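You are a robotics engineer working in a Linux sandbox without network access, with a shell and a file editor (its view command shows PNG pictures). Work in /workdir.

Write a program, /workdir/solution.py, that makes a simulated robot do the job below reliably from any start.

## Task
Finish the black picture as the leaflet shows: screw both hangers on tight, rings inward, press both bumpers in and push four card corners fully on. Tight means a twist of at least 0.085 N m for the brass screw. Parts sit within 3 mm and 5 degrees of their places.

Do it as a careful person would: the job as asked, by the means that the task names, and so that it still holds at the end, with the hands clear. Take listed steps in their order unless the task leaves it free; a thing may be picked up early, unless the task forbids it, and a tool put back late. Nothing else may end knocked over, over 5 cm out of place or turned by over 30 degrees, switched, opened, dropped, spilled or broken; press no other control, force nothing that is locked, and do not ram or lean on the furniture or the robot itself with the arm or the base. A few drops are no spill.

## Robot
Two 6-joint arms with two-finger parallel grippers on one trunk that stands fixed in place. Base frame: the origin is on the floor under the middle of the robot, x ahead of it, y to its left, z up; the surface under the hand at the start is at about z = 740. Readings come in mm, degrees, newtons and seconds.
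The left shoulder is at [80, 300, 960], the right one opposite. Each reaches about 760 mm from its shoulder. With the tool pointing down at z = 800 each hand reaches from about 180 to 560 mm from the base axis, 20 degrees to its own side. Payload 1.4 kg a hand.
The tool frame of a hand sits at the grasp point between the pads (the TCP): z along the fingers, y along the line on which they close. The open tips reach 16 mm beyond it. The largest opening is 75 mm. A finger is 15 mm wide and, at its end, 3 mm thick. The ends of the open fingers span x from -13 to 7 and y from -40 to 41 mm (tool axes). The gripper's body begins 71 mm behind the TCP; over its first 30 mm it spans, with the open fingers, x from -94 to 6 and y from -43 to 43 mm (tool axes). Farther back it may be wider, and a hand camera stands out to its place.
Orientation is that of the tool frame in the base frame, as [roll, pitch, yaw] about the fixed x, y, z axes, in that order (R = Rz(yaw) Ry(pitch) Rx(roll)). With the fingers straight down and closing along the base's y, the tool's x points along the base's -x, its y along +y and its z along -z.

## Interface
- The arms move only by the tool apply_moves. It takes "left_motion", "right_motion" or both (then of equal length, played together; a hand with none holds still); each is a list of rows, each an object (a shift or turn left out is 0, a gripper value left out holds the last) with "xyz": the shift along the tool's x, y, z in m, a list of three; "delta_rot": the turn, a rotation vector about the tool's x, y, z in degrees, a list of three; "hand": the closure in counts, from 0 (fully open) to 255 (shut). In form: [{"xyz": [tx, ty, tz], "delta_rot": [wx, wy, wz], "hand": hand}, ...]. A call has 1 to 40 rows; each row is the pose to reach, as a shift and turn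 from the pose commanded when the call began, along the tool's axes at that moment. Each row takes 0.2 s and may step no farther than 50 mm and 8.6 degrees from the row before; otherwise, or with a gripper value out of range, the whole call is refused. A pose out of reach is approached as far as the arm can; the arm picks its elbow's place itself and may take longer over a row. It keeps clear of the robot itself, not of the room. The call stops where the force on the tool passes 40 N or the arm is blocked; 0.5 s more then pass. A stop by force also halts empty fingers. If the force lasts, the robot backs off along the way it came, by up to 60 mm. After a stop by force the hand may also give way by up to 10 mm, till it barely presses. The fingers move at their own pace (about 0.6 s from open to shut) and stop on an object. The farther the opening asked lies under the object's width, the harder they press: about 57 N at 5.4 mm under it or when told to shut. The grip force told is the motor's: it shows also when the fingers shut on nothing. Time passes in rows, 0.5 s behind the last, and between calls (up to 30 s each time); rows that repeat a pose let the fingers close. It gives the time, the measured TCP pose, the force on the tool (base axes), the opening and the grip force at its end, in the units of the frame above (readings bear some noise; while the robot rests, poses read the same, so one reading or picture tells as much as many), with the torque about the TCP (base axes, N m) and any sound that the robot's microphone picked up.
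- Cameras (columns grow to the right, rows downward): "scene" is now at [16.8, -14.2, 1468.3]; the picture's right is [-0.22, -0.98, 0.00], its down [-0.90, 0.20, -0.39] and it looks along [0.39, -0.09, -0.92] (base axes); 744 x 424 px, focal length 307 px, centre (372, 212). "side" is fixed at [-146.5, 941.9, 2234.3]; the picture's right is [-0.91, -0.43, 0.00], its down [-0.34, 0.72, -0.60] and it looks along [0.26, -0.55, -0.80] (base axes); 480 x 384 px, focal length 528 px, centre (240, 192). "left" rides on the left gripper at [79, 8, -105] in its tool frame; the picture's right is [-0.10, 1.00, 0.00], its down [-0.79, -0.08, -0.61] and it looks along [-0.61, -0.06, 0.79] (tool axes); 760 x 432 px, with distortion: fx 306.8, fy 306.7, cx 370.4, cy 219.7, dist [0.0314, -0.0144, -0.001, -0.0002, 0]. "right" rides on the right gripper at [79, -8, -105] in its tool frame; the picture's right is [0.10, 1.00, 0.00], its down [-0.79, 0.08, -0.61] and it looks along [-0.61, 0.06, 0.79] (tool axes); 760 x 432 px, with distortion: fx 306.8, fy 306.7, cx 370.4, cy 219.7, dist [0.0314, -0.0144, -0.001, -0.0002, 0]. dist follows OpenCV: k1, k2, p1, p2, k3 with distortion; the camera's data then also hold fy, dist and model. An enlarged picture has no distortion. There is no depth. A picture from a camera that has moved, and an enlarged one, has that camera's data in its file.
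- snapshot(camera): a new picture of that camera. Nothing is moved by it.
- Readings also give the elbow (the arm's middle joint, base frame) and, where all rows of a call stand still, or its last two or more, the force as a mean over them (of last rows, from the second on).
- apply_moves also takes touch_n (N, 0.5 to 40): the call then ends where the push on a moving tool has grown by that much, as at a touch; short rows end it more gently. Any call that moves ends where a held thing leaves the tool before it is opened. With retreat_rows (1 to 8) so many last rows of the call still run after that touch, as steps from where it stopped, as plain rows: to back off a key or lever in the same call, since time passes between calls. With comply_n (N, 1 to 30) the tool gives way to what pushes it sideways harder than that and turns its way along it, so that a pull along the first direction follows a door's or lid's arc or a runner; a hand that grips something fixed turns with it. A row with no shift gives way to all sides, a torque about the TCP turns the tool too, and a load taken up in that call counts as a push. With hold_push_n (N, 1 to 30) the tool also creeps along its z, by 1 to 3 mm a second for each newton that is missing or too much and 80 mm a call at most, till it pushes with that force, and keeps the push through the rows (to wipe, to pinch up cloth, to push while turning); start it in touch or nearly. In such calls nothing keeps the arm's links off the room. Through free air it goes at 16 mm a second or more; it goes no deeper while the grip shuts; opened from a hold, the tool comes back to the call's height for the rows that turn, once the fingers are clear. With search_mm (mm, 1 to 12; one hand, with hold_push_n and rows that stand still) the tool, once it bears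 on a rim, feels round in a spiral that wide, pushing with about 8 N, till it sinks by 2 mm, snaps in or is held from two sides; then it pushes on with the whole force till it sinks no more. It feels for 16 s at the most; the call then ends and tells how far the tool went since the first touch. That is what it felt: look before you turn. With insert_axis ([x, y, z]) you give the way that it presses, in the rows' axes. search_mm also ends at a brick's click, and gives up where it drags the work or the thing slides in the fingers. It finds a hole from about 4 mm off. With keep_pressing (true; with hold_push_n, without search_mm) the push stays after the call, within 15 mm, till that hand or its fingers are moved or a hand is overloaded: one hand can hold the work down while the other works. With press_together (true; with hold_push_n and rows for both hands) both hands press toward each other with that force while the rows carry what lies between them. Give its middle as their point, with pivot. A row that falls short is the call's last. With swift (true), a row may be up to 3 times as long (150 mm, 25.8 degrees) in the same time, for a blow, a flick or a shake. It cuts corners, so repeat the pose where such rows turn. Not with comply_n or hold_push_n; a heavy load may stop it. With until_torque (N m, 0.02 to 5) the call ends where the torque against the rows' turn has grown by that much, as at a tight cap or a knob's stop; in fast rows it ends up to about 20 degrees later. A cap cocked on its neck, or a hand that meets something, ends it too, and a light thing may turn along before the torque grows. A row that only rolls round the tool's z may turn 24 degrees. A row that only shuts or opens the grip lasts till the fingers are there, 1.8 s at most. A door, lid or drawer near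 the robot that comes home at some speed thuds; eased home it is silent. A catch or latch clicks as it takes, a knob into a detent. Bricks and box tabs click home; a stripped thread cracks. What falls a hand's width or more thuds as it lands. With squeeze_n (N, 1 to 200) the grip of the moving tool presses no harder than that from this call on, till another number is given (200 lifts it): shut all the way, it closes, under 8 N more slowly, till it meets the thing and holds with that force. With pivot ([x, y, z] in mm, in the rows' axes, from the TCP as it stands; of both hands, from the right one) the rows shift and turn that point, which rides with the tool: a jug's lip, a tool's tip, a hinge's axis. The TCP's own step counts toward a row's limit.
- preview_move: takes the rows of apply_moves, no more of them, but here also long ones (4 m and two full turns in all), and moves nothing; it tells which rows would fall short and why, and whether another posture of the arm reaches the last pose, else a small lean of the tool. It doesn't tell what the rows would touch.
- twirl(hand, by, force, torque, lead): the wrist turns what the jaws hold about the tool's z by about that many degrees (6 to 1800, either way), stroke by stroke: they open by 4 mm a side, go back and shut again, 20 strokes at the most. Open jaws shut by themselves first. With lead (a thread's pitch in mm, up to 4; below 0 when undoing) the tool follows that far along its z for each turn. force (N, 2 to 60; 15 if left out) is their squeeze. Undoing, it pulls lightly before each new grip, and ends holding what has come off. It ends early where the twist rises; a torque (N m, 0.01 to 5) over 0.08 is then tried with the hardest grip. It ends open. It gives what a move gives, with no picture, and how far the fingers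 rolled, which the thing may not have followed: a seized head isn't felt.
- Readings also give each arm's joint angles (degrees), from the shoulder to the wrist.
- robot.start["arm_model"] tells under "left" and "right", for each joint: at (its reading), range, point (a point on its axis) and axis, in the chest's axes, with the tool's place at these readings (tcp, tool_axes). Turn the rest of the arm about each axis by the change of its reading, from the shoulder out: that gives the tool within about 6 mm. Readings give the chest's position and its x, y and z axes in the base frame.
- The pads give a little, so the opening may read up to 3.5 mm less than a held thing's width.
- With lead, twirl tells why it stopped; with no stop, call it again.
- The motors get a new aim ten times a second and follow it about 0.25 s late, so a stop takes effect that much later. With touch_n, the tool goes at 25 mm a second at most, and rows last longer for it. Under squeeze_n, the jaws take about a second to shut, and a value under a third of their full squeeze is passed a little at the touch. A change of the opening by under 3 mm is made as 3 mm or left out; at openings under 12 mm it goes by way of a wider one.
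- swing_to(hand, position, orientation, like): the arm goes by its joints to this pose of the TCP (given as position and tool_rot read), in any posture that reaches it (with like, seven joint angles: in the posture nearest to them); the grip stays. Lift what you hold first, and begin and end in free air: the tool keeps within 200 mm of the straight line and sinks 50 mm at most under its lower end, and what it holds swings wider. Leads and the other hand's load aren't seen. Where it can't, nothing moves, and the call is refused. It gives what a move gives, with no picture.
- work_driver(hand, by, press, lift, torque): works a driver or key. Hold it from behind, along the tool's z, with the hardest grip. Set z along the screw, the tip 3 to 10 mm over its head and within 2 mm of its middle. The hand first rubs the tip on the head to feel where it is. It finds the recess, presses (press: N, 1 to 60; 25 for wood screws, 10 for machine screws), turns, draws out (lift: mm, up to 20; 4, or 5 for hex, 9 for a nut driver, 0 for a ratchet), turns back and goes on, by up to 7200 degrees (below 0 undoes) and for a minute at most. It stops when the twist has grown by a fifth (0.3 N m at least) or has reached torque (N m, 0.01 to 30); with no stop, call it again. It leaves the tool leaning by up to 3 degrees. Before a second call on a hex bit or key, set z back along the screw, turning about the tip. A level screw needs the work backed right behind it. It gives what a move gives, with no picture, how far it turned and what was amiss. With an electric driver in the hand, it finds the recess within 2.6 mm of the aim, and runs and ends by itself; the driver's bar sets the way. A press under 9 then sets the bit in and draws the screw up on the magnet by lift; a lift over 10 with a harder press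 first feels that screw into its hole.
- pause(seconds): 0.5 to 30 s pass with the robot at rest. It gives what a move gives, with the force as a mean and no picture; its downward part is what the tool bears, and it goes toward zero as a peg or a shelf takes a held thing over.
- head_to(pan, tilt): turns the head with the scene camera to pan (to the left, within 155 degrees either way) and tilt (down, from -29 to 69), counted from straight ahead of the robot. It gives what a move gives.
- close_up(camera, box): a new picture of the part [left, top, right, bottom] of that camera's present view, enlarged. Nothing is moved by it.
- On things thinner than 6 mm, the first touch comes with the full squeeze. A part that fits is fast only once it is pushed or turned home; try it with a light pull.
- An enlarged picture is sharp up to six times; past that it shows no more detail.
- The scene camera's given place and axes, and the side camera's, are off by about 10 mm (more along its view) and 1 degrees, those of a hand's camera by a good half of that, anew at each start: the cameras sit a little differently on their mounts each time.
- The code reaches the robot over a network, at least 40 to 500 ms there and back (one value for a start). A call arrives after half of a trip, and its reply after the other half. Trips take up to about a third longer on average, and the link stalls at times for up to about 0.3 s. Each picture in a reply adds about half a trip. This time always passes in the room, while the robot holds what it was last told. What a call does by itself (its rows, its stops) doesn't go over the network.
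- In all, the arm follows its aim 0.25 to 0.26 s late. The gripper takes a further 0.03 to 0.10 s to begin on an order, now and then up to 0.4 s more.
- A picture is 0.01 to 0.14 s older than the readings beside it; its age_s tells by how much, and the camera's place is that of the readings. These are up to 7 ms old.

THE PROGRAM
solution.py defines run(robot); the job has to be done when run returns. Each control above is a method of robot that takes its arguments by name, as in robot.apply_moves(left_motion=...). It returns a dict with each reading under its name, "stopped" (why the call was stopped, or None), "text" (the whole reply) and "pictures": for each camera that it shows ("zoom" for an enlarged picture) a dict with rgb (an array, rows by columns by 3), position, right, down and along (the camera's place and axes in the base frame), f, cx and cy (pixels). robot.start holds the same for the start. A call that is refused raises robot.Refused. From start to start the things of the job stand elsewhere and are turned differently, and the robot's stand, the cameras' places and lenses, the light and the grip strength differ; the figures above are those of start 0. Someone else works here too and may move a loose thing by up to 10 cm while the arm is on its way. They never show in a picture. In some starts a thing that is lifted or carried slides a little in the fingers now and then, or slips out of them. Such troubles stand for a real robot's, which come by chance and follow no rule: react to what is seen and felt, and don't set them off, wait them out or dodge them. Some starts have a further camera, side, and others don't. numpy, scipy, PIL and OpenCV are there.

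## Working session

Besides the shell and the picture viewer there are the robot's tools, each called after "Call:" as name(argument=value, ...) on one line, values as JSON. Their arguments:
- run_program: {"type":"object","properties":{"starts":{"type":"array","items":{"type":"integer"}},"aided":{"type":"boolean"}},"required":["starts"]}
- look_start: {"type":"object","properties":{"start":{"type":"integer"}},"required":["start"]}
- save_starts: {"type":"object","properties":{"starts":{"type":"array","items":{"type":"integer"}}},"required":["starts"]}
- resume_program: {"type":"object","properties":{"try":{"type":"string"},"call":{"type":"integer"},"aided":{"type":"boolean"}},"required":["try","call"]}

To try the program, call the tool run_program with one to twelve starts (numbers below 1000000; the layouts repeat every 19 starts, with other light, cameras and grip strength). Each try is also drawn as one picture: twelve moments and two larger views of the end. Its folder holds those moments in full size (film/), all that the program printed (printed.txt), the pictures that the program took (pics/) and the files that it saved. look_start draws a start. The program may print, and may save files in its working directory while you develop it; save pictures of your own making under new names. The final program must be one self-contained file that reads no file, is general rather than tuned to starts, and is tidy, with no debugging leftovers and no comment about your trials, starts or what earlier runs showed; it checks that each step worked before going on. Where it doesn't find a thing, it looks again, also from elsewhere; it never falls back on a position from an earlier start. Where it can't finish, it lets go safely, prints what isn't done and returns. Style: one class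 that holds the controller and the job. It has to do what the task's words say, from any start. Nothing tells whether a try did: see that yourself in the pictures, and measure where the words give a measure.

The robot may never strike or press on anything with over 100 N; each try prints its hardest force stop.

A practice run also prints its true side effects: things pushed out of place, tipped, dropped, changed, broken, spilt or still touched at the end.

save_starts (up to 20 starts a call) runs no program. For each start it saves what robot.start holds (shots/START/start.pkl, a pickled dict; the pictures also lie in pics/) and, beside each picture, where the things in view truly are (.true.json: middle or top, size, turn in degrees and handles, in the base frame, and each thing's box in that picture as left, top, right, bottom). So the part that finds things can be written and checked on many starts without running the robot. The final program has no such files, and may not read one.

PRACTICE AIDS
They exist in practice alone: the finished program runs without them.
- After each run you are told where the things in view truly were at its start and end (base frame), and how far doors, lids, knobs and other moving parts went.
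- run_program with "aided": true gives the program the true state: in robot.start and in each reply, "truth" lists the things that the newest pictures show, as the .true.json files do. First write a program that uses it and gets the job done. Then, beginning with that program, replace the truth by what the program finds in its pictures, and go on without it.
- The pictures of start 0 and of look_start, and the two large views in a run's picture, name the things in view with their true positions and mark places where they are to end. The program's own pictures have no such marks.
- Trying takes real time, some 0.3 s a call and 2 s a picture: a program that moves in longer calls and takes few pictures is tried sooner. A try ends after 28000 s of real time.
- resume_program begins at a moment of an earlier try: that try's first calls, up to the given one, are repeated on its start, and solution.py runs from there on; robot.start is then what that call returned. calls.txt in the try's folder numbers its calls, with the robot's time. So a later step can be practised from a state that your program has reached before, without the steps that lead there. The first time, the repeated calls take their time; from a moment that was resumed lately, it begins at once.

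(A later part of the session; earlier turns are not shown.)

```bash
cd /workdir && cat src/k_job.py
```

```text
    # ------------------------------------------------------------ the steps of the job

    def offset(self, part):
        """The shift and turn of the part from its seat, in the picture's axes."""
        gaps = gap(inverse(self.picture) @ part.pose @ part.model.alike, part.seat)
        return gaps[norm(gaps[:, 3:]).argmin()] * (1, 1, 1, 1, 1, part.model.alike is not ROUND)

    def sits(self, part, distance, angle):
        return part.pose is not None and norm(self.offset(part)[:3]) < distance and norm(self.offset(part)[3:]) < angle

    def in_hole(self, part):
        return self.sits(part, SCREW_TRAVEL + 2, 20) and norm(self.offset(part)[:2]) < 2.5

    def measure(self, arm, part, reach=4, doubt=ON_LEVEL, needed=True):
        """Places a part on the picture anew with the hand's camera. Gives the picture's pose as this arm finds it."""
        picture = self.see_picture(arm)
        fit = self.see_part(arm, part, picture @ inverse(self.picture) @ part.pose, reach, doubt)
        if fit.score > 0.42:
            part.pose = self.picture @ inverse(picture) @ fit.pose
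        elif needed:
            self.lose(part)
        print('   OFFSET', part.name, self.offset(part), end=''); true_offset(self, part) or print()  # DEV
        return picture

    def draw_picture(self, cradle):
        """Slides the cradle a little nearer by its post where the picture's upper corners are hard to reach."""
        entries, costs = corner_entries()
        reach = min(max((self.hold_ease(arm, part, self.picture @ part.seat @ entries, CORNER.holds)[0].max(1) * (1 - costs)).max()
                        for arm in self.arms) for part in self.parts if part.model is CORNER)
        distance, way = CRADLE_TRAVEL - norm((self.picture - cradle.pose)[:3, 3]), -self.picture[:3, 0]
        if reach > 0.4 or distance < 12:
            return
        distances = np.arange(distance, 10, -7)
        distance, move = max(zip(distances, self.best_moves(cradle, [self.picture], [0], self.picture @ shift(-distances))),
                             key=lambda choice: choice[0] * min(choice[1].merit, 0.4))
        self.require(move.merit > 0, 'the cradle is out of reach')
        arm, pad, force, gone = move.arm, np.array([0, 0, 10.0]), 4, 0.0
        print('draw', arm.name, move.hold.pitch, round(move.merit, 2), round(reach, 2), '#', self.robot.n, self.robot.clock); tell(self, 'cradle', 'black')  # DEV
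        self.approach(arm, [self.backed(move.tools[0], 30)], move.hold.opening)
        tool = self.see_picture(arm) @ inverse(move.hold.grip)
        self.glide(arm, self.backed(tool, 25), tool)
        self.settle(arm, tool, pad, 0.8)
        self.set_jaws(arm, 0)
        gripped = abs(arm.opening - move.hold.width) < 4
        while gripped and gone < distance - 1 and force < 16:
            self.push(arm, shift(*way * min(gone + 5, distance)) @ tool, pad, way * force, 5)
            before, gone = gone, (carry(self.tool(arm), pad) - carry(tool, pad)) @ way
            force += 0.8 * (gone - before < 1.5)
        tool = self.tool(arm)
        self.push(arm, tool, pad, (0, 0, 0))
        self.set_jaws(arm, move.hold.opening + 10)
        self.glide(arm, shift(*way * 4) @ self.backed(tool, 30))
        self.park(arm)
        self.place_picture(shift(*way * gone) @ self.picture)
        self.require(self.track_picture(20) and gone > distance / 2, 'the cradle did not slide')
        tell(self, 'cradle', 'black')  # DEV

    def lay_hanger(self, hanger):
        """Lays the hanger over its hole."""
        move = self.bring(hanger, [hanger.seat])
        arm = move.arm
        self.hover(move)
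        height = self.lower(arm, hanger.seat, 1.8, 0.8)
        self.see_held(arm)
        for _ in range(3):
            seat = self.see_picture(arm) @ hanger.seat
            sight = (seat - self.tool(arm) @ self.camera(arm))[:3, 3]
            tool = self.tool_with(arm, shift(*sight / sight[2] * np.clip(height, -1.5, 1.5) / 2) @ shift(z=height / 2 - 0.2) @ seat)
            error = gap(self.tool(arm) @ arm.grip, tool @ arm.grip)
            print('   slid', error, '#', self.robot.n)  # DEV
            if norm(error[:2]) < 0.55 and abs(error[5]) < 1.5:
                break
            self.settle(arm, tool, arm.grip[:3, 3], 0.4, (1, 1, 0.2))
        self.let_go(arm, self.picture @ hanger.seat)
        self.measure(arm, hanger)

    def stand_screw(self, screw, hanger):
        """Stands the screw in its hole, through the hanger. Once in, it holds the picture, so it is not taken away again."""
        move = self.bring(screw, [screw.seat])
        arm, trim = move.arm, np.zeros(3)
        self.hover(move)
        self.measure(arm, hanger)
        self.require(self.sits(hanger, 2.5, 30), 'the hanger has moved')
        for _ in range(6):
            self.lower(arm, shift(*0.7 * self.offset(hanger)[:2] + trim[:2], 2.5) @ screw.seat, 3.8, 0.4)
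            arm.source = self.tool(arm)
            self.see_held(arm)
            picture = self.measure(arm, hanger, needed=False)
            tip, eye = (inverse(picture) @ self.tool(arm) @ np.array([arm.grip, self.camera(arm)]))[:, :3, 3]
            miss, sight = tip - screw.seat[:3, 3] - 0.7 * self.offset(hanger)[:3], unit(tip - eye)
            on_rim = (miss - sight * (miss[2] - 2.3) / sight[2]) * (1, 1, 0)
            print('   tried', miss, norm(np.cross(miss, sight)), on_rim, end=''); true_offset(self, screw) or print()  # DEV
            if norm(np.cross(miss, sight)) < 1.2:
                self.nudge(arm, picture[:3, :3] @ -on_rim * np.clip(miss[2] / 3, 0, 1) - (0, 0, 1.5))
                break
            trim = np.clip(trim - 0.4 * on_rim, -2, 2)
        self.let_go(arm, self.picture @ screw.seat)
        self.measure(arm, hanger)
        self.measure(arm, screw, 4, spread(1, 1, 0.1, 4, 4, 1))

    def square_hanger(self, hanger):
        """Turns the hanger straight on its screw by its ring."""
        move = self.best_moves(hanger, [self.picture @ hanger.seat], [0], [hanger.pose], RING_HOLDS)[0]
        self.require(move.merit > 0, "the hanger's ring is out of reach")
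        arm, hand = move.arm, inverse(move.hold.grip)
        print('square', hanger.name, arm.name, move.hold.width, move.hold.pitch, round(move.merit, 2), '#', self.robot.n, self.robot.clock)  # DEV
        self.approach(arm, [self.backed(move.tools[1], 25), self.backed(move.tools[1], 35)], 40)
        picture = self.measure(arm, hanger)
        way = picture @ hanger.seat @ turn('z', np.linspace(self.offset(hanger)[5], 0, 4)) @ hand
        self.glide(arm, self.backed(way[0], 22), way[0], opening=34)
        self.settle(arm, way[0], (0, 0, 10), 0.7, (0.4, 1, 0.4))
        self.set_jaws(arm, 0, 8)
        self.glide(arm, *way[1:], stride=4, touching=True)
        hanger.pose = self.picture @ hanger.seat
        for _ in range(6):
            self.measure(arm, hanger, 4, spread(1, 1, 0.5, 4, 2, 5), False)
            if abs(self.offset(hanger)[5]) < 1.5:
                break
            self.nudge(arm, -hanger.pose[:3, 1] * np.clip(0.25 * self.offset(hanger)[5], -1, 1))
        self.set_jaws(arm, 34)
        self.glide(arm, self.backed(self.tool(arm), 25), stride=16)
        hanger.pose = self.picture @ hanger.seat
        self.measure(arm, hanger)

    def mount_hanger(self, screw):
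        """Gets the hanger straight on its place with the screw standing in it."""
        hanger = screw.hanger
        for _ in range(6):
            if self.in_hole(screw) and self.sits(hanger, 2.5, 180):
                if self.sits(hanger, 2.5, 3):
                    return
                self.square_hanger(hanger)
            elif self.sits(hanger, 1.5, 15):
                self.stand_screw(screw, hanger)
            else:
                self.lay_hanger(hanger)
        self.require(False, 'the hanger does not stay in place')

    def tighten(self, screw):
        if not any(arm.held for arm in self.arms):
            self.mount_hanger(screw)
            self.take_driver()
        self.require(self.in_hole(screw), 'the screw is not in its hole')
        self.drive(next(arm for arm in self.arms if arm.held), screw)

    def best_tool(self, tools, costs, ignore=()):
        """The arm and the index of the way, a row of tool poses, that suits shut fingers best."""
        eases = [self.ease(arm, tools.reshape(-1, 4, 4), 0, ignore).reshape(tools.shape[:2]).min(1) for arm in self.arms]
        side, index = np.unravel_index(np.argmax(np.array(eases) * (1 - costs)), np.shape(eases))
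        self.require(eases[side][index] > 0, 'the fingers cannot get there')
        return self.arms[side], index

    def plug_bumper(self, bumper):
        """Puts the bumper's stem into its hole."""
        move = self.bring(bumper, [shift(z=2) @ bumper.seat])
        arm = move.arm
        self.hover(move)
        for miss in np.vstack([np.zeros((2, 3)), circle(1.8, count=5)]):
            if self.lower(arm, shift(*miss[:2], 6) @ bumper.seat, 5.5, 0.6) < -2:
                self.let_go(arm, self.picture @ shift(z=2) @ bumper.seat)
                return
            self.see_held(arm)
        self.require(False, "the bumper's stem does not go in")

    def fit_bumper(self, bumper):
        """Plugs the bumper in and presses it with the fingertips till it snaps."""
        if not self.in_hole(bumper):
            self.plug_bumper(bumper)
        yaw, pitch = (grid.ravel() for grid in np.meshgrid(np.arange(0.0, 360, 15), np.arange(-30.0, 31, 6)))
        tip, top = np.array([0, 0, 15.0]), bumper.seat @ shift(z=15.6)
        stances = turn('z', yaw) @ DOWN @ turn('y', pitch) @ shift(*-tip)
        ways = self.picture @ top @ shift(z=np.array([0.0, 25])) @ stances[:, None]
        efforts = np.min([self.effort(arm, self.joints_for(arm, ways[:, 1])) for arm in self.arms], 0)
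        arm, index = self.best_tool(ways, np.abs(pitch) / 60 + efforts / 1000, (bumper.name,))
        print('press', bumper.name, arm.name, yaw[index], pitch[index], '#', self.robot.n, self.robot.clock)  # DEV
        self.approach(arm, [ways[index, 1]], 0)
        picture = self.measure(arm, bumper, 4, spread(1, 1, 1, 3, 3, 1))
        tool = picture @ top @ stances[index]
        self.glide(arm, shift(z=5) @ tool)
        self.settle(arm, shift(z=4) @ tool, tip, 0.9)
        heard = ''
        for force in (8, 16, 22, 27, 31):
            ran = self.push(arm, shift(z=1.5) @ tool, tip, (0, 0, -force), 4, 1)
            heard += self.reply['text']
            if 'snap' in heard or not ran:
                break
        self.push(arm, shift(z=2) @ tool, tip, (0, 0, 0))
        self.glide(arm, shift(z=25) @ tool)
        bumper.pose = self.picture @ bumper.seat
        if 'snap' not in heard:
            self.measure(arm, bumper, 4, spread(0.3, 0.3, 2, 2, 2, 1))
            self.require(bumper.setbacks and self.sits(bumper, 1.2, 5), 'the bumper did not snap in')
        bumper.tight = True

    def hang_corner(self, corner):
        """Slips the corner partly on: its upper lip first, then the lower one."""
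        entries, costs = corner_entries()
        move = self.bring(corner, corner.seat @ entries, costs)
        arm, entry = move.arm, inverse(self.picture) @ move.poses[1]
        depth = carry(inverse(entry) @ corner.seat, (0, 0, CORNER_DEPTH))[2]

        def stage(picture, reach, height, tilt):
            pose = picture @ entry @ shift(0, 11.5 + height, depth - reach) @ turn('x', -tilt) @ shift(y=-11.5)
            return self.tool_for(CORNER, pose, arm.grip, move.tools[1])

        tilt = max((11, 8, 5, 2), key=lambda tilt: min(3, self.limit_margin(self.joints_for(arm, stage(self.picture, -6, 6, tilt)))))
        self.approach(arm, [stage(self.picture, -10, 14, tilt), stage(self.picture, -6, 8, tilt), stage(self.picture, -6, 8, 0)])
        self.see_held(arm)
        picture = self.see_picture(arm)
        lip = carry(inverse(stage(picture, depth, 0, 0)) @ picture @ entry, (0, 11.5, 0))
        self.glide(arm, stage(picture, -4, 3, tilt), stage(picture, 0.25 * tilt, 2.5, tilt), stride=6)
        self.settle(arm, stage(picture, 0.3 * tilt, 2.5, tilt), lip, 0.9, (1, 1, 1))
        self.glide(arm, stage(picture, 0.3 * tilt, -2, tilt), stride=3, touching=True)
        self.glide(arm, stage(picture, 6, -2, tilt / 2), stage(picture, 11, -1.2, tilt / 5), stride=2, touching=True)
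        where(self, arm, stage(picture, 11, -1.2, tilt / 5), lip, f'tilt {tilt} depth {depth:.0f}'); true_offset(self, corner)  # DEV
        self.glide(arm, stage(picture, depth, 0, 0), stride=3, touching=True)
        self.see_held(arm)
        hung = self.picture @ inverse(picture) @ self.tool(arm) @ arm.grip
        if carry(inverse(hung) @ self.picture @ corner.seat, (0, 0, CORNER_DEPTH))[2] < 11:
            self.glide(arm, stage(picture, -8, 0, 0), stage(picture, -8, 12, 0))
            self.require(False, 'the corner does not go on')
        self.let_go(arm, hung)

    def push_corner(self, corner):
        """Pushes the corner home by its tip, with the back of a finger."""
        yaw, lean, pitch, side = (grid.ravel() for grid in np.meshgrid(
            np.arange(-36.0, 37, 12), (4.0, 15, 26), np.arange(-75.0, 76, 15), (1, -1)))
        pads = np.c_[np.zeros(len(side)), 2.3 * side, np.full(len(side), 12.5)]
        stances = (turn('y', yaw) @ turn('x', 90 + lean) @ turn('z', 90 + 90 * side) @ turn('y', pitch) @ shift(*-pads.T))
        home = corner.seat @ shift(*CORNER_TIP)

        def stops():
            start = carry(inverse(self.picture @ home) @ corner.pose, CORNER_TIP) * (1, 0, 1)
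            return shift(*np.array([start + (0, 32, 8), start + (0, 0, 7), start * 0.5, (0, 0, 0)]).T)

        costs = np.abs(yaw) / 120 + np.abs(lean - 15) / 80 + np.abs(pitch) / 400 + 0.1 * corner.setbacks * self.random.random(len(yaw))
        ways = self.picture @ home @ stops() @ stances[:, None]
        arm, index = self.best_tool(shift(*(self.picture @ home)[:3, 2] * 3) @ ways, costs, (corner.name,))
        print('push', corner.name, arm.name, yaw[index], lean[index], pitch[index], '#', self.robot.n, self.robot.clock)  # DEV
        self.approach(arm, [shift(z=15) @ ways[index, 0], ways[index, 0]], 0)
        picture = self.measure(arm, corner, 10, spread(4, 4, 1, 2, 2, 8))
        way = picture @ home @ stops() @ stances[index]
        self.glide(arm, *way[:2])
        self.glide(arm, *way[2:], stride=3, touching=True)
        for force in (2.5, 5):
            self.push(arm, way[-1], pads[index], -force * (picture @ home)[:3, 2], 3)
        self.glide(arm, picture @ home @ shift(z=8) @ stances[index], shift(z=15) @ way[0])
        corner.pose = self.picture @ corner.seat
        self.park(arm)
        self.track_picture(5)
        self.review(corner)
        print('   OFFSET', corner.name, corner.pose is None or self.offset(corner), end=''); true_offset(self, corner) or print()  # DEV

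    def fit_corner(self, corner):
        for _ in range(5):
            if self.sits(corner, 2.6, 3):
                return
            if self.sits(corner, 38, 40) and abs(self.offset(corner)[2]) < 8:
                self.push_corner(corner)
            else:
                self.hang_corner(corner)
        self.require(False, 'the corner does not go home')
```

```bash
cd /workdir && grep -n STEP runs/035_start8/out.txt; ./lg 035_start8 20 330 | cut -c1-150
```

```text
23:STEP draw_picture cradle # 49 100.5
24:STEP mount_hanger left screw # 49 100.5
36:STEP mount_hanger left screw # 67 124.5
109:STEP mount_hanger right screw # 195 261.6
203:STEP mount_hanger right screw # 324 403.3
241:STEP tighten left screw # 373 480.3
310:STEP tighten right screw # 464 616.6
317:STEP tighten right screw # 474 636.5
23:STEP draw_picture cradle # 49 100.5
24:STEP mount_hanger left screw # 49 100.5
25:move left hanger right 21.6 20.0 0.6 # 49 100.5
left screw: the fingers do not get to the hanger
review left hanger [-4.1 2.7 0 0 0 -4.3] 0.78 1.0 v 35
review left bumper [0 0 0 0 0 24] 0.89 1.0 v 37
36:STEP mount_hanger left screw # 67 124.5
37:move left hanger right 21.6 25.0 0.88 # 67 124.5
over [2.9 -1.1 3] # 82
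over [-0.2 1.2 1.8] # 88
over [-0.2 1.2 1.9] # 90
over [-0.2 1.2 1.9] # 92
over [-0.2 1.2 1.9] # 94
down [0.3 1.5 1.8 0 0 0.2]
slid [0 1.1 0.7 0.9 -0.4 0.2] # 97
slid [0.1 0.3 -0.1 0.9 -0.3 0] # 99
OFFSET left hanger [0.2 0.3 0 0 0 0.6] TRUE [0.2 0.8 -0.3] yaw -89.0 tilt 0
63:move left screw right 9 -15.0 1.13 # 103 168.5
OFFSET left hanger [0.4 -0.1 0 0 0 0.3] TRUE [0.2 0.8 -0.3] yaw -89.0 tilt 0
over [0.4 -5.6 3.4] # 125
over [-1.1 0.3 1.1] # 132
over [0.1 0.6 1.4] # 138
over [0.3 -0.3 1.2] # 145
down [0.4 -0.4 0.3 0 -0.2 -0.1]
OFFSET left hanger [0.1 -0.3 0 0 0 -0.2] TRUE [0.2 0.8 -0.3] yaw -90.0 tilt 0
tried [1.5 0.6 3.1] 3.17 [1.7 1.4 0] TRUE [2.2 0.8 2] yaw 132.0 tilt 1
over [-2.4 -2.4 1.3] # 151
picture [1.8 0.1 0.2 0 0 -0.1] 0.36 0.25 v 68
over [1.8 3.5 2] # 161
over [-0.9 -2.8 2.2] # 167
picture [1.2 -0.4 0.1 0 0 0.1] 0.36 0.25 v 70
over [0.8 2.8 2.4] # 172
over [-0.7 -3.6 1.1] # 184
down [-0.7 -3.5 0.8 0.1 0.1 -0.2]
OFFSET left hanger [-0.3 -0.7 0 -0.1 -0.1 -0.4] TRUE [0.2 0.8 -0.3] yaw -90.0 tilt 0
tried [-0.8 -3.6 3.5] 0.39 [-0.5 -2.5 0] TRUE [0.2 -3.2 2] yaw 133.0 tilt 1
OFFSET left hanger [-0.4 -0.8 0 -0.2 -0.1 0] TRUE [0.2 0.8 -0.3] yaw -90.0 tilt 0
OFFSET left screw [0.1 -0.2 0 2.4 -1.1 0] TRUE [0.2 -3.2 2] yaw 133.0 tilt 0
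109:STEP mount_hanger right screw # 195 261.6
110:move right hanger right 21.6 -10.0 1.18 # 195 261.6
over [0.6 1.6 2.2] # 212
over [0 1.6 1.4] # 215
over [0.8 0.6 2.3] # 219
down [1.4 1.1 0.2 -0.1 -0.2 0.1]
slid [1.6 0.3 0.3 0.1 0.1 0.7] # 222
slid [1 0 -0.1 0 0.1 0.1] # 226
slid [-1.6 -0.1 0.2 0.1 0.5 0.1] # 234
OFFSET right hanger [0.2 -0.1 0 -0.2 0 -0.3] TRUE [0.2 -0.8 -0.3] yaw 89.0 tilt 0
134:move right screw right 9 -15.0 1.2 # 242 320.7
OFFSET right hanger [0.4 -0.1 0 -0.3 -0.1 -0.3] TRUE [0.2 -0.8 -0.3] yaw 89.0 tilt 0
over [0.2 -1.2 1.8] # 257
over [0.3 -0.2 1.8] # 260
down [1.8 0.1 -1 0 -0.2 -0.2]
OFFSET right hanger [1.6 1.8 0 -0.3 -0.1 2.1] TRUE [1.2 -0.8 -0.3] yaw 92.0 tilt 0
tried [0.8 -1.1 1.9] 1.37 [0.7 -1.6 0] TRUE [2.2 -0.8 1] yaw 117.0 tilt 0
over [-0.7 -1.9 1.7] # 266
over [0.1 0.3 2.2] # 274
down [2.2 0.8 0.7 0.1 -0.5 0]
OFFSET right hanger [1.5 1.6 0 -0.3 -0.1 2.1] TRUE [1.2 -0.8 -0.3] yaw 92.0 tilt 0
tried [1.9 1.3 3.4] 3.98 [2.2 2.4 0] TRUE [3.2 1.2 2] yaw 117.0 tilt 0
over [-1.6 0.3 1.3] # 280
over [-0.1 0.2 3.3] # 286
down [3 0.5 0.5 0.1 -0.8 -0.2]
OFFSET right hanger [0.8 1.7 0 -0.3 -0.1 1.1] TRUE [1.2 -0.8 -0.3] yaw 91.0 tilt 0
tried [2.2 -0.3 3.3] 3.49 [2.6 0.8 0] TRUE [3.2 0.2 2] yaw 117.0 tilt 0
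over [-0.7 0 4] # 292
over [0.6 -1.4 0.7] # 300
over [-0.1 0.3 0.7] # 304
down [0.1 0.7 0.7 0.1 -0.3 0.2]
OFFSET right hanger [0.9 1.6 0 -0.3 0 1.4] TRUE [1.2 -0.8 -0.3] yaw 91.0 tilt 0
tried [-2.3 -0.2 3.3] 2.76 [-2 0.8 0] TRUE [-0.8 0.2 2] yaw 117.0 tilt 0
over [0.1 0.1 2.8] # 310
down [1.7 0.7 -0.5 0 -0.2 0]
OFFSET right hanger [1.1 1.7 0 -0.3 -0.1 1.2] TRUE [1.2 -0.8 -0.3] yaw 91.0 tilt 0
tried [0.3 -0.8 2] 1.07 [0.2 -1.2 0] TRUE [1.2 -0.8 1] yaw 118.0 tilt 1
see right hanger [-4.2 -1.2 0 0 0 -8.1] 0.4 0.81 v 126
right screw: the hanger is not where it was
review right hanger [-5 1.4 0 0 0 -15.8] 0.73 0.86 v 128
review right screw [-0.1 0.3 -4.7 0 0 0.1] 0.44 1.0 v 129
203:STEP mount_hanger right screw # 324 403.3
204:move right hanger right 21.6 -10.0 1.15 # 324 403.3
over [1.8 -1.9 14.3] # 341
over [0.2 -0.2 -1.4] # 348
down [0.2 -0.4 -1.5 0.1 0.1 -0.3]
held [1.5 0.1 -6.1 0 14 0.3] 0.35 SLID 0.6 0.88 21.8 v 138
slid [0.5 -2.9 5.6 -13.9 0 -0.4] # 351
slid [0.5 -2.9 5.6 -13.9 0 -0.4] # 352
slid [0.5 -2.9 5.6 -13.9 0 -0.4] # 353
see right hanger [1.3 -5 0 0 0 1.2] 0.3 0.84 v 143
right screw: the hanger is not where it was
review right hanger [-3.2 -4.4 0 0 0 -0.7] 0.35 0.86 v 145
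review right screw [-0.4 -0.8 -4.7 0 0 -0.1] 0.3 1.0 v 146
review right screw [-0.3 0.3 -4.7 0 0 0] 0.33 1.0 v 147
241:STEP tighten left screw # 373 480.3
driver [-0.1 -0.4 3.8 -0.5 0 -0.7] 0.85 v 158 -45.0
tip [-0.9 3.2] sight [0.6 -0.1 -0.8] [0.8 0.7] v 160
tip [-1.8 7.8] sight [-0.3 -0.8 -0.4] [0.6 0.6] v 161
over [2.1 0.6 -7.9] err [0.2 0.2 1.1 0.1 0.1 -0.1] F [2.6 1.6 -2.5] w 41.8 # 398
TRUTH driver shaft [36 85 19] None None -0.1 [0 0 1]
tip [1.3 5.2] sight [0.6 -0.1 -0.8] [0.7 0.5] v 162
tip [-0.2 3.1] sight [-0.3 -0.8 -0.4] [0.5 0.2] v 163
tip [1.6 1.6] sight [-0.3 -0.8 -0.4] [0.6 0.2] v 164
tip [0.3 7.1] sight [-0.3 -0.8 -0.4] [0.4 0.3] v 165
tip [0.4 8.3] sight [-0.3 -0.8 -0.4] [0.4 0.4] v 166
set [-1.9 1.1 -4.4] err [1 2.8 -3.3 0.2 -0.1 0.1] F [1.1 0.6 -2.1] w 41.8 # 408
TRUTH driver shaft [37 87 15] None None -0.1 [0 0 1]
over [-0.8 -1.1 -9] err [0 -0.1 1.3 -0.4 0.3 -0.1] F [-2.6 -0.3 -4.1] w 41.8 # 413
TRUTH driver shaft [38 84 21] None None -0.1 [0 0 1]
tip [4.1 1.2] sight [0.6 -0.1 -0.8] [0.7 0.6] v 167
tip [-3.4 3.4] sight [-0.3 -0.8 -0.4] [0.6 0.6] v 168
set [1.8 -3.3 0] err [-1.5 0.4 -3.8 -0.2 0.2 0] F [1.7 1.1 -0.3] w 41.8 # 417
TRUTH driver shaft [37 82 15] None None -0.1 [0 0 1]
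over [1.9 -4.5 -5.2] err [0.4 0.2 2.5 0.1 -0.1 -0.2] F [-2.8 -2.5 -3.8] w 41.8 # 422
TRUTH driver shaft [36 88 18] None None -0.1 [0 0 1]
tip [2.4 2.3] sight [0.6 -0.1 -0.8] [0.8 0.5] v 169
tip [-1.6 3.4] sight [-0.3 -0.8 -0.4] [0.6 0.5] v 170
set [0.1 1.9 -0.5] err [1.3 -0.7 -1 0.1 -0.2 -0.3] F [0.4 0.5 -1] w 41.8 # 426
TRUTH driver shaft [36 88 15] None None -0.1 [0 0 1]
over [0.7 -2.6 -4.8] err [-0.1 0 1.3 -0.3 0.3 -0.1] F [-3 -1.5 -4] w 41.8 # 430
TRUTH driver shaft [36 85 16] None None -0.1 [0 0 1]
tip [3.6 1.6] sight [0.6 -0.1 -0.8] [0.8 0.6] v 171
tip [-3 3.3] sight [-0.3 -0.8 -0.4] [0.6 0.5] v 172
set [3.7 0.9 -0.1] err [2.7 2.2 0.3 0 -0.4 0.1] F [2.7 2.3 1.2] w 41.8 # 434
TRUTH driver shaft [39 87 15] None None -0.1 [0 0 1]
over [1.6 -4 -5.1] err [-0.5 0.3 1.5 0.1 0.1 -0.2] F [0.8 0.1 -3.8] w 41.8 # 439
TRUTH driver shaft [34 86 17] None None -0.1 [0 0 1]
tip [1.5 0.1] sight [0.6 -0.1 -0.8] [0.8 0.6] v 173
tip [-1.2 2.6] sight [-0.3 -0.8 -0.4] [0.6 0.6] v 174
set [-0.3 -0.8 -0.4] err [1.6 -3 -2.8 -0.3 -0.2 -0.3] F [-5.4 -2.5 -5.3] w 41.8 # 443
TRUTH driver shaft [35 85 13] None None -0.1 [0 0 1]
5 err [0.5 -0.8 -0.8 -0.1 -0.1 -0.1] F [1.9 0.9 3] w 41.8 # 445
TRUTH driver shaft [35 85 13] None None -29.6 [0 0 1]
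7 err [0.2 -1 -1.3 -0.1 -0.1 0] F [0.9 0.4 3.3] w 41.8 # 446
TRUTH driver shaft [35 85 12] None None -81.3 [0 0 1]
11 err [0.3 -0.8 -7.6 -0.3 -0.1 0.1] F [1.6 1.9 6.6] w 41.8 # 450
TRUTH driver shaft [35 85 7] None None -1382.9 [0 0 1]
>> #454 heard: click
11 err [0.1 -1.5 -12.4 -0.7 -0.4 1.8] F [0.1 -1.2 8.5] w 41.8 # 454
TRUTH brass screw [35 85 -3] 123.0 0
TRUTH brass screw [47 -89 8] -36.0 180
TRUTH driver shaft [35 85 2] None None -2254.8 [0 0 1]
untwist 2 err [-0.4 -0.4 1.9 -0.1 -0.3 2.1] F [-1.1 -0.5 -2.9] w 41.8 # 455
TRUTH driver shaft [35 85 2] None None -2254.8 [0 0 1]
up 12 err [-0.4 -0.8 6.9 -0.3 0.1 2.3] F [-1.6 -0.3 -6.6] w 41.8 # 456
TRUTH driver shaft [35 84 6] None None -2254.8 [0 0 1]
track [-0.1 -0.8 0 0 0 -0.3] 0.0 0.81 tilt 1.2 v 175
untwist 5 err [-0.1 -0.4 2.1 0.1 -0.1 4.6] F [0.5 0.8 0.3] w 41.8 # 458
TRUTH driver shaft [35 85 2] None None -2254.8 [0 0 1]
up 12 err [-2 -1.8 8.1 -0.1 0.3 4.8] F [0.2 0.9 -2.7] w 41.8 # 459
TRUTH driver shaft [33 84 8] None None -2254.8 [0 0 1]
up 19 err [-1.6 -1.7 14.6 -0.1 0.3 4.8] F [-1.3 1.4 -4.6] w 41.8 # 461
TRUTH driver shaft [34 84 14] None None -2254.8 [0 0 1]
up 26 err [-1.6 -1.3 21.1 -0.1 0.3 4.8] F [-0.5 -0.4 -4.1] w 41.8 # 463
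TRUTH driver shaft [34 84 21] None None -2254.8 [0 0 1]
TRUTH strap hanger [36 75 11] -89.0 0
TRUTH strap hanger [37 -66 11] 89.0 60
TRUTH brass screw [35 85 -3] 123.0 0
TRUTH brass screw [47 -89 8] -36.0 180
310:STEP tighten right screw # 464 616.6
right screw: the screw is not in its hole
stow err [-0.5 1.5 54 0.2 -0.1 0] F [1.7 -0.4 -2.9] w 41.8 # 468
stow err [-0.1 1.5 4.3 0.3 -0.1 0.1] F [-0.3 0.5 1.1] w 41.8 # 469
317:STEP tighten right screw # 474 636.5
318:move right hanger right 14.4 -70.0 0.34 relay # 474 636.5
right screw: the fingers missed the hanger
review right hanger [11.1 4.6 0 0 0 24.4] 0.28 0.71 v 184
review right screw [-0.1 -2.1 0 0 0 12.2] 0.89 1.0 v 185
```

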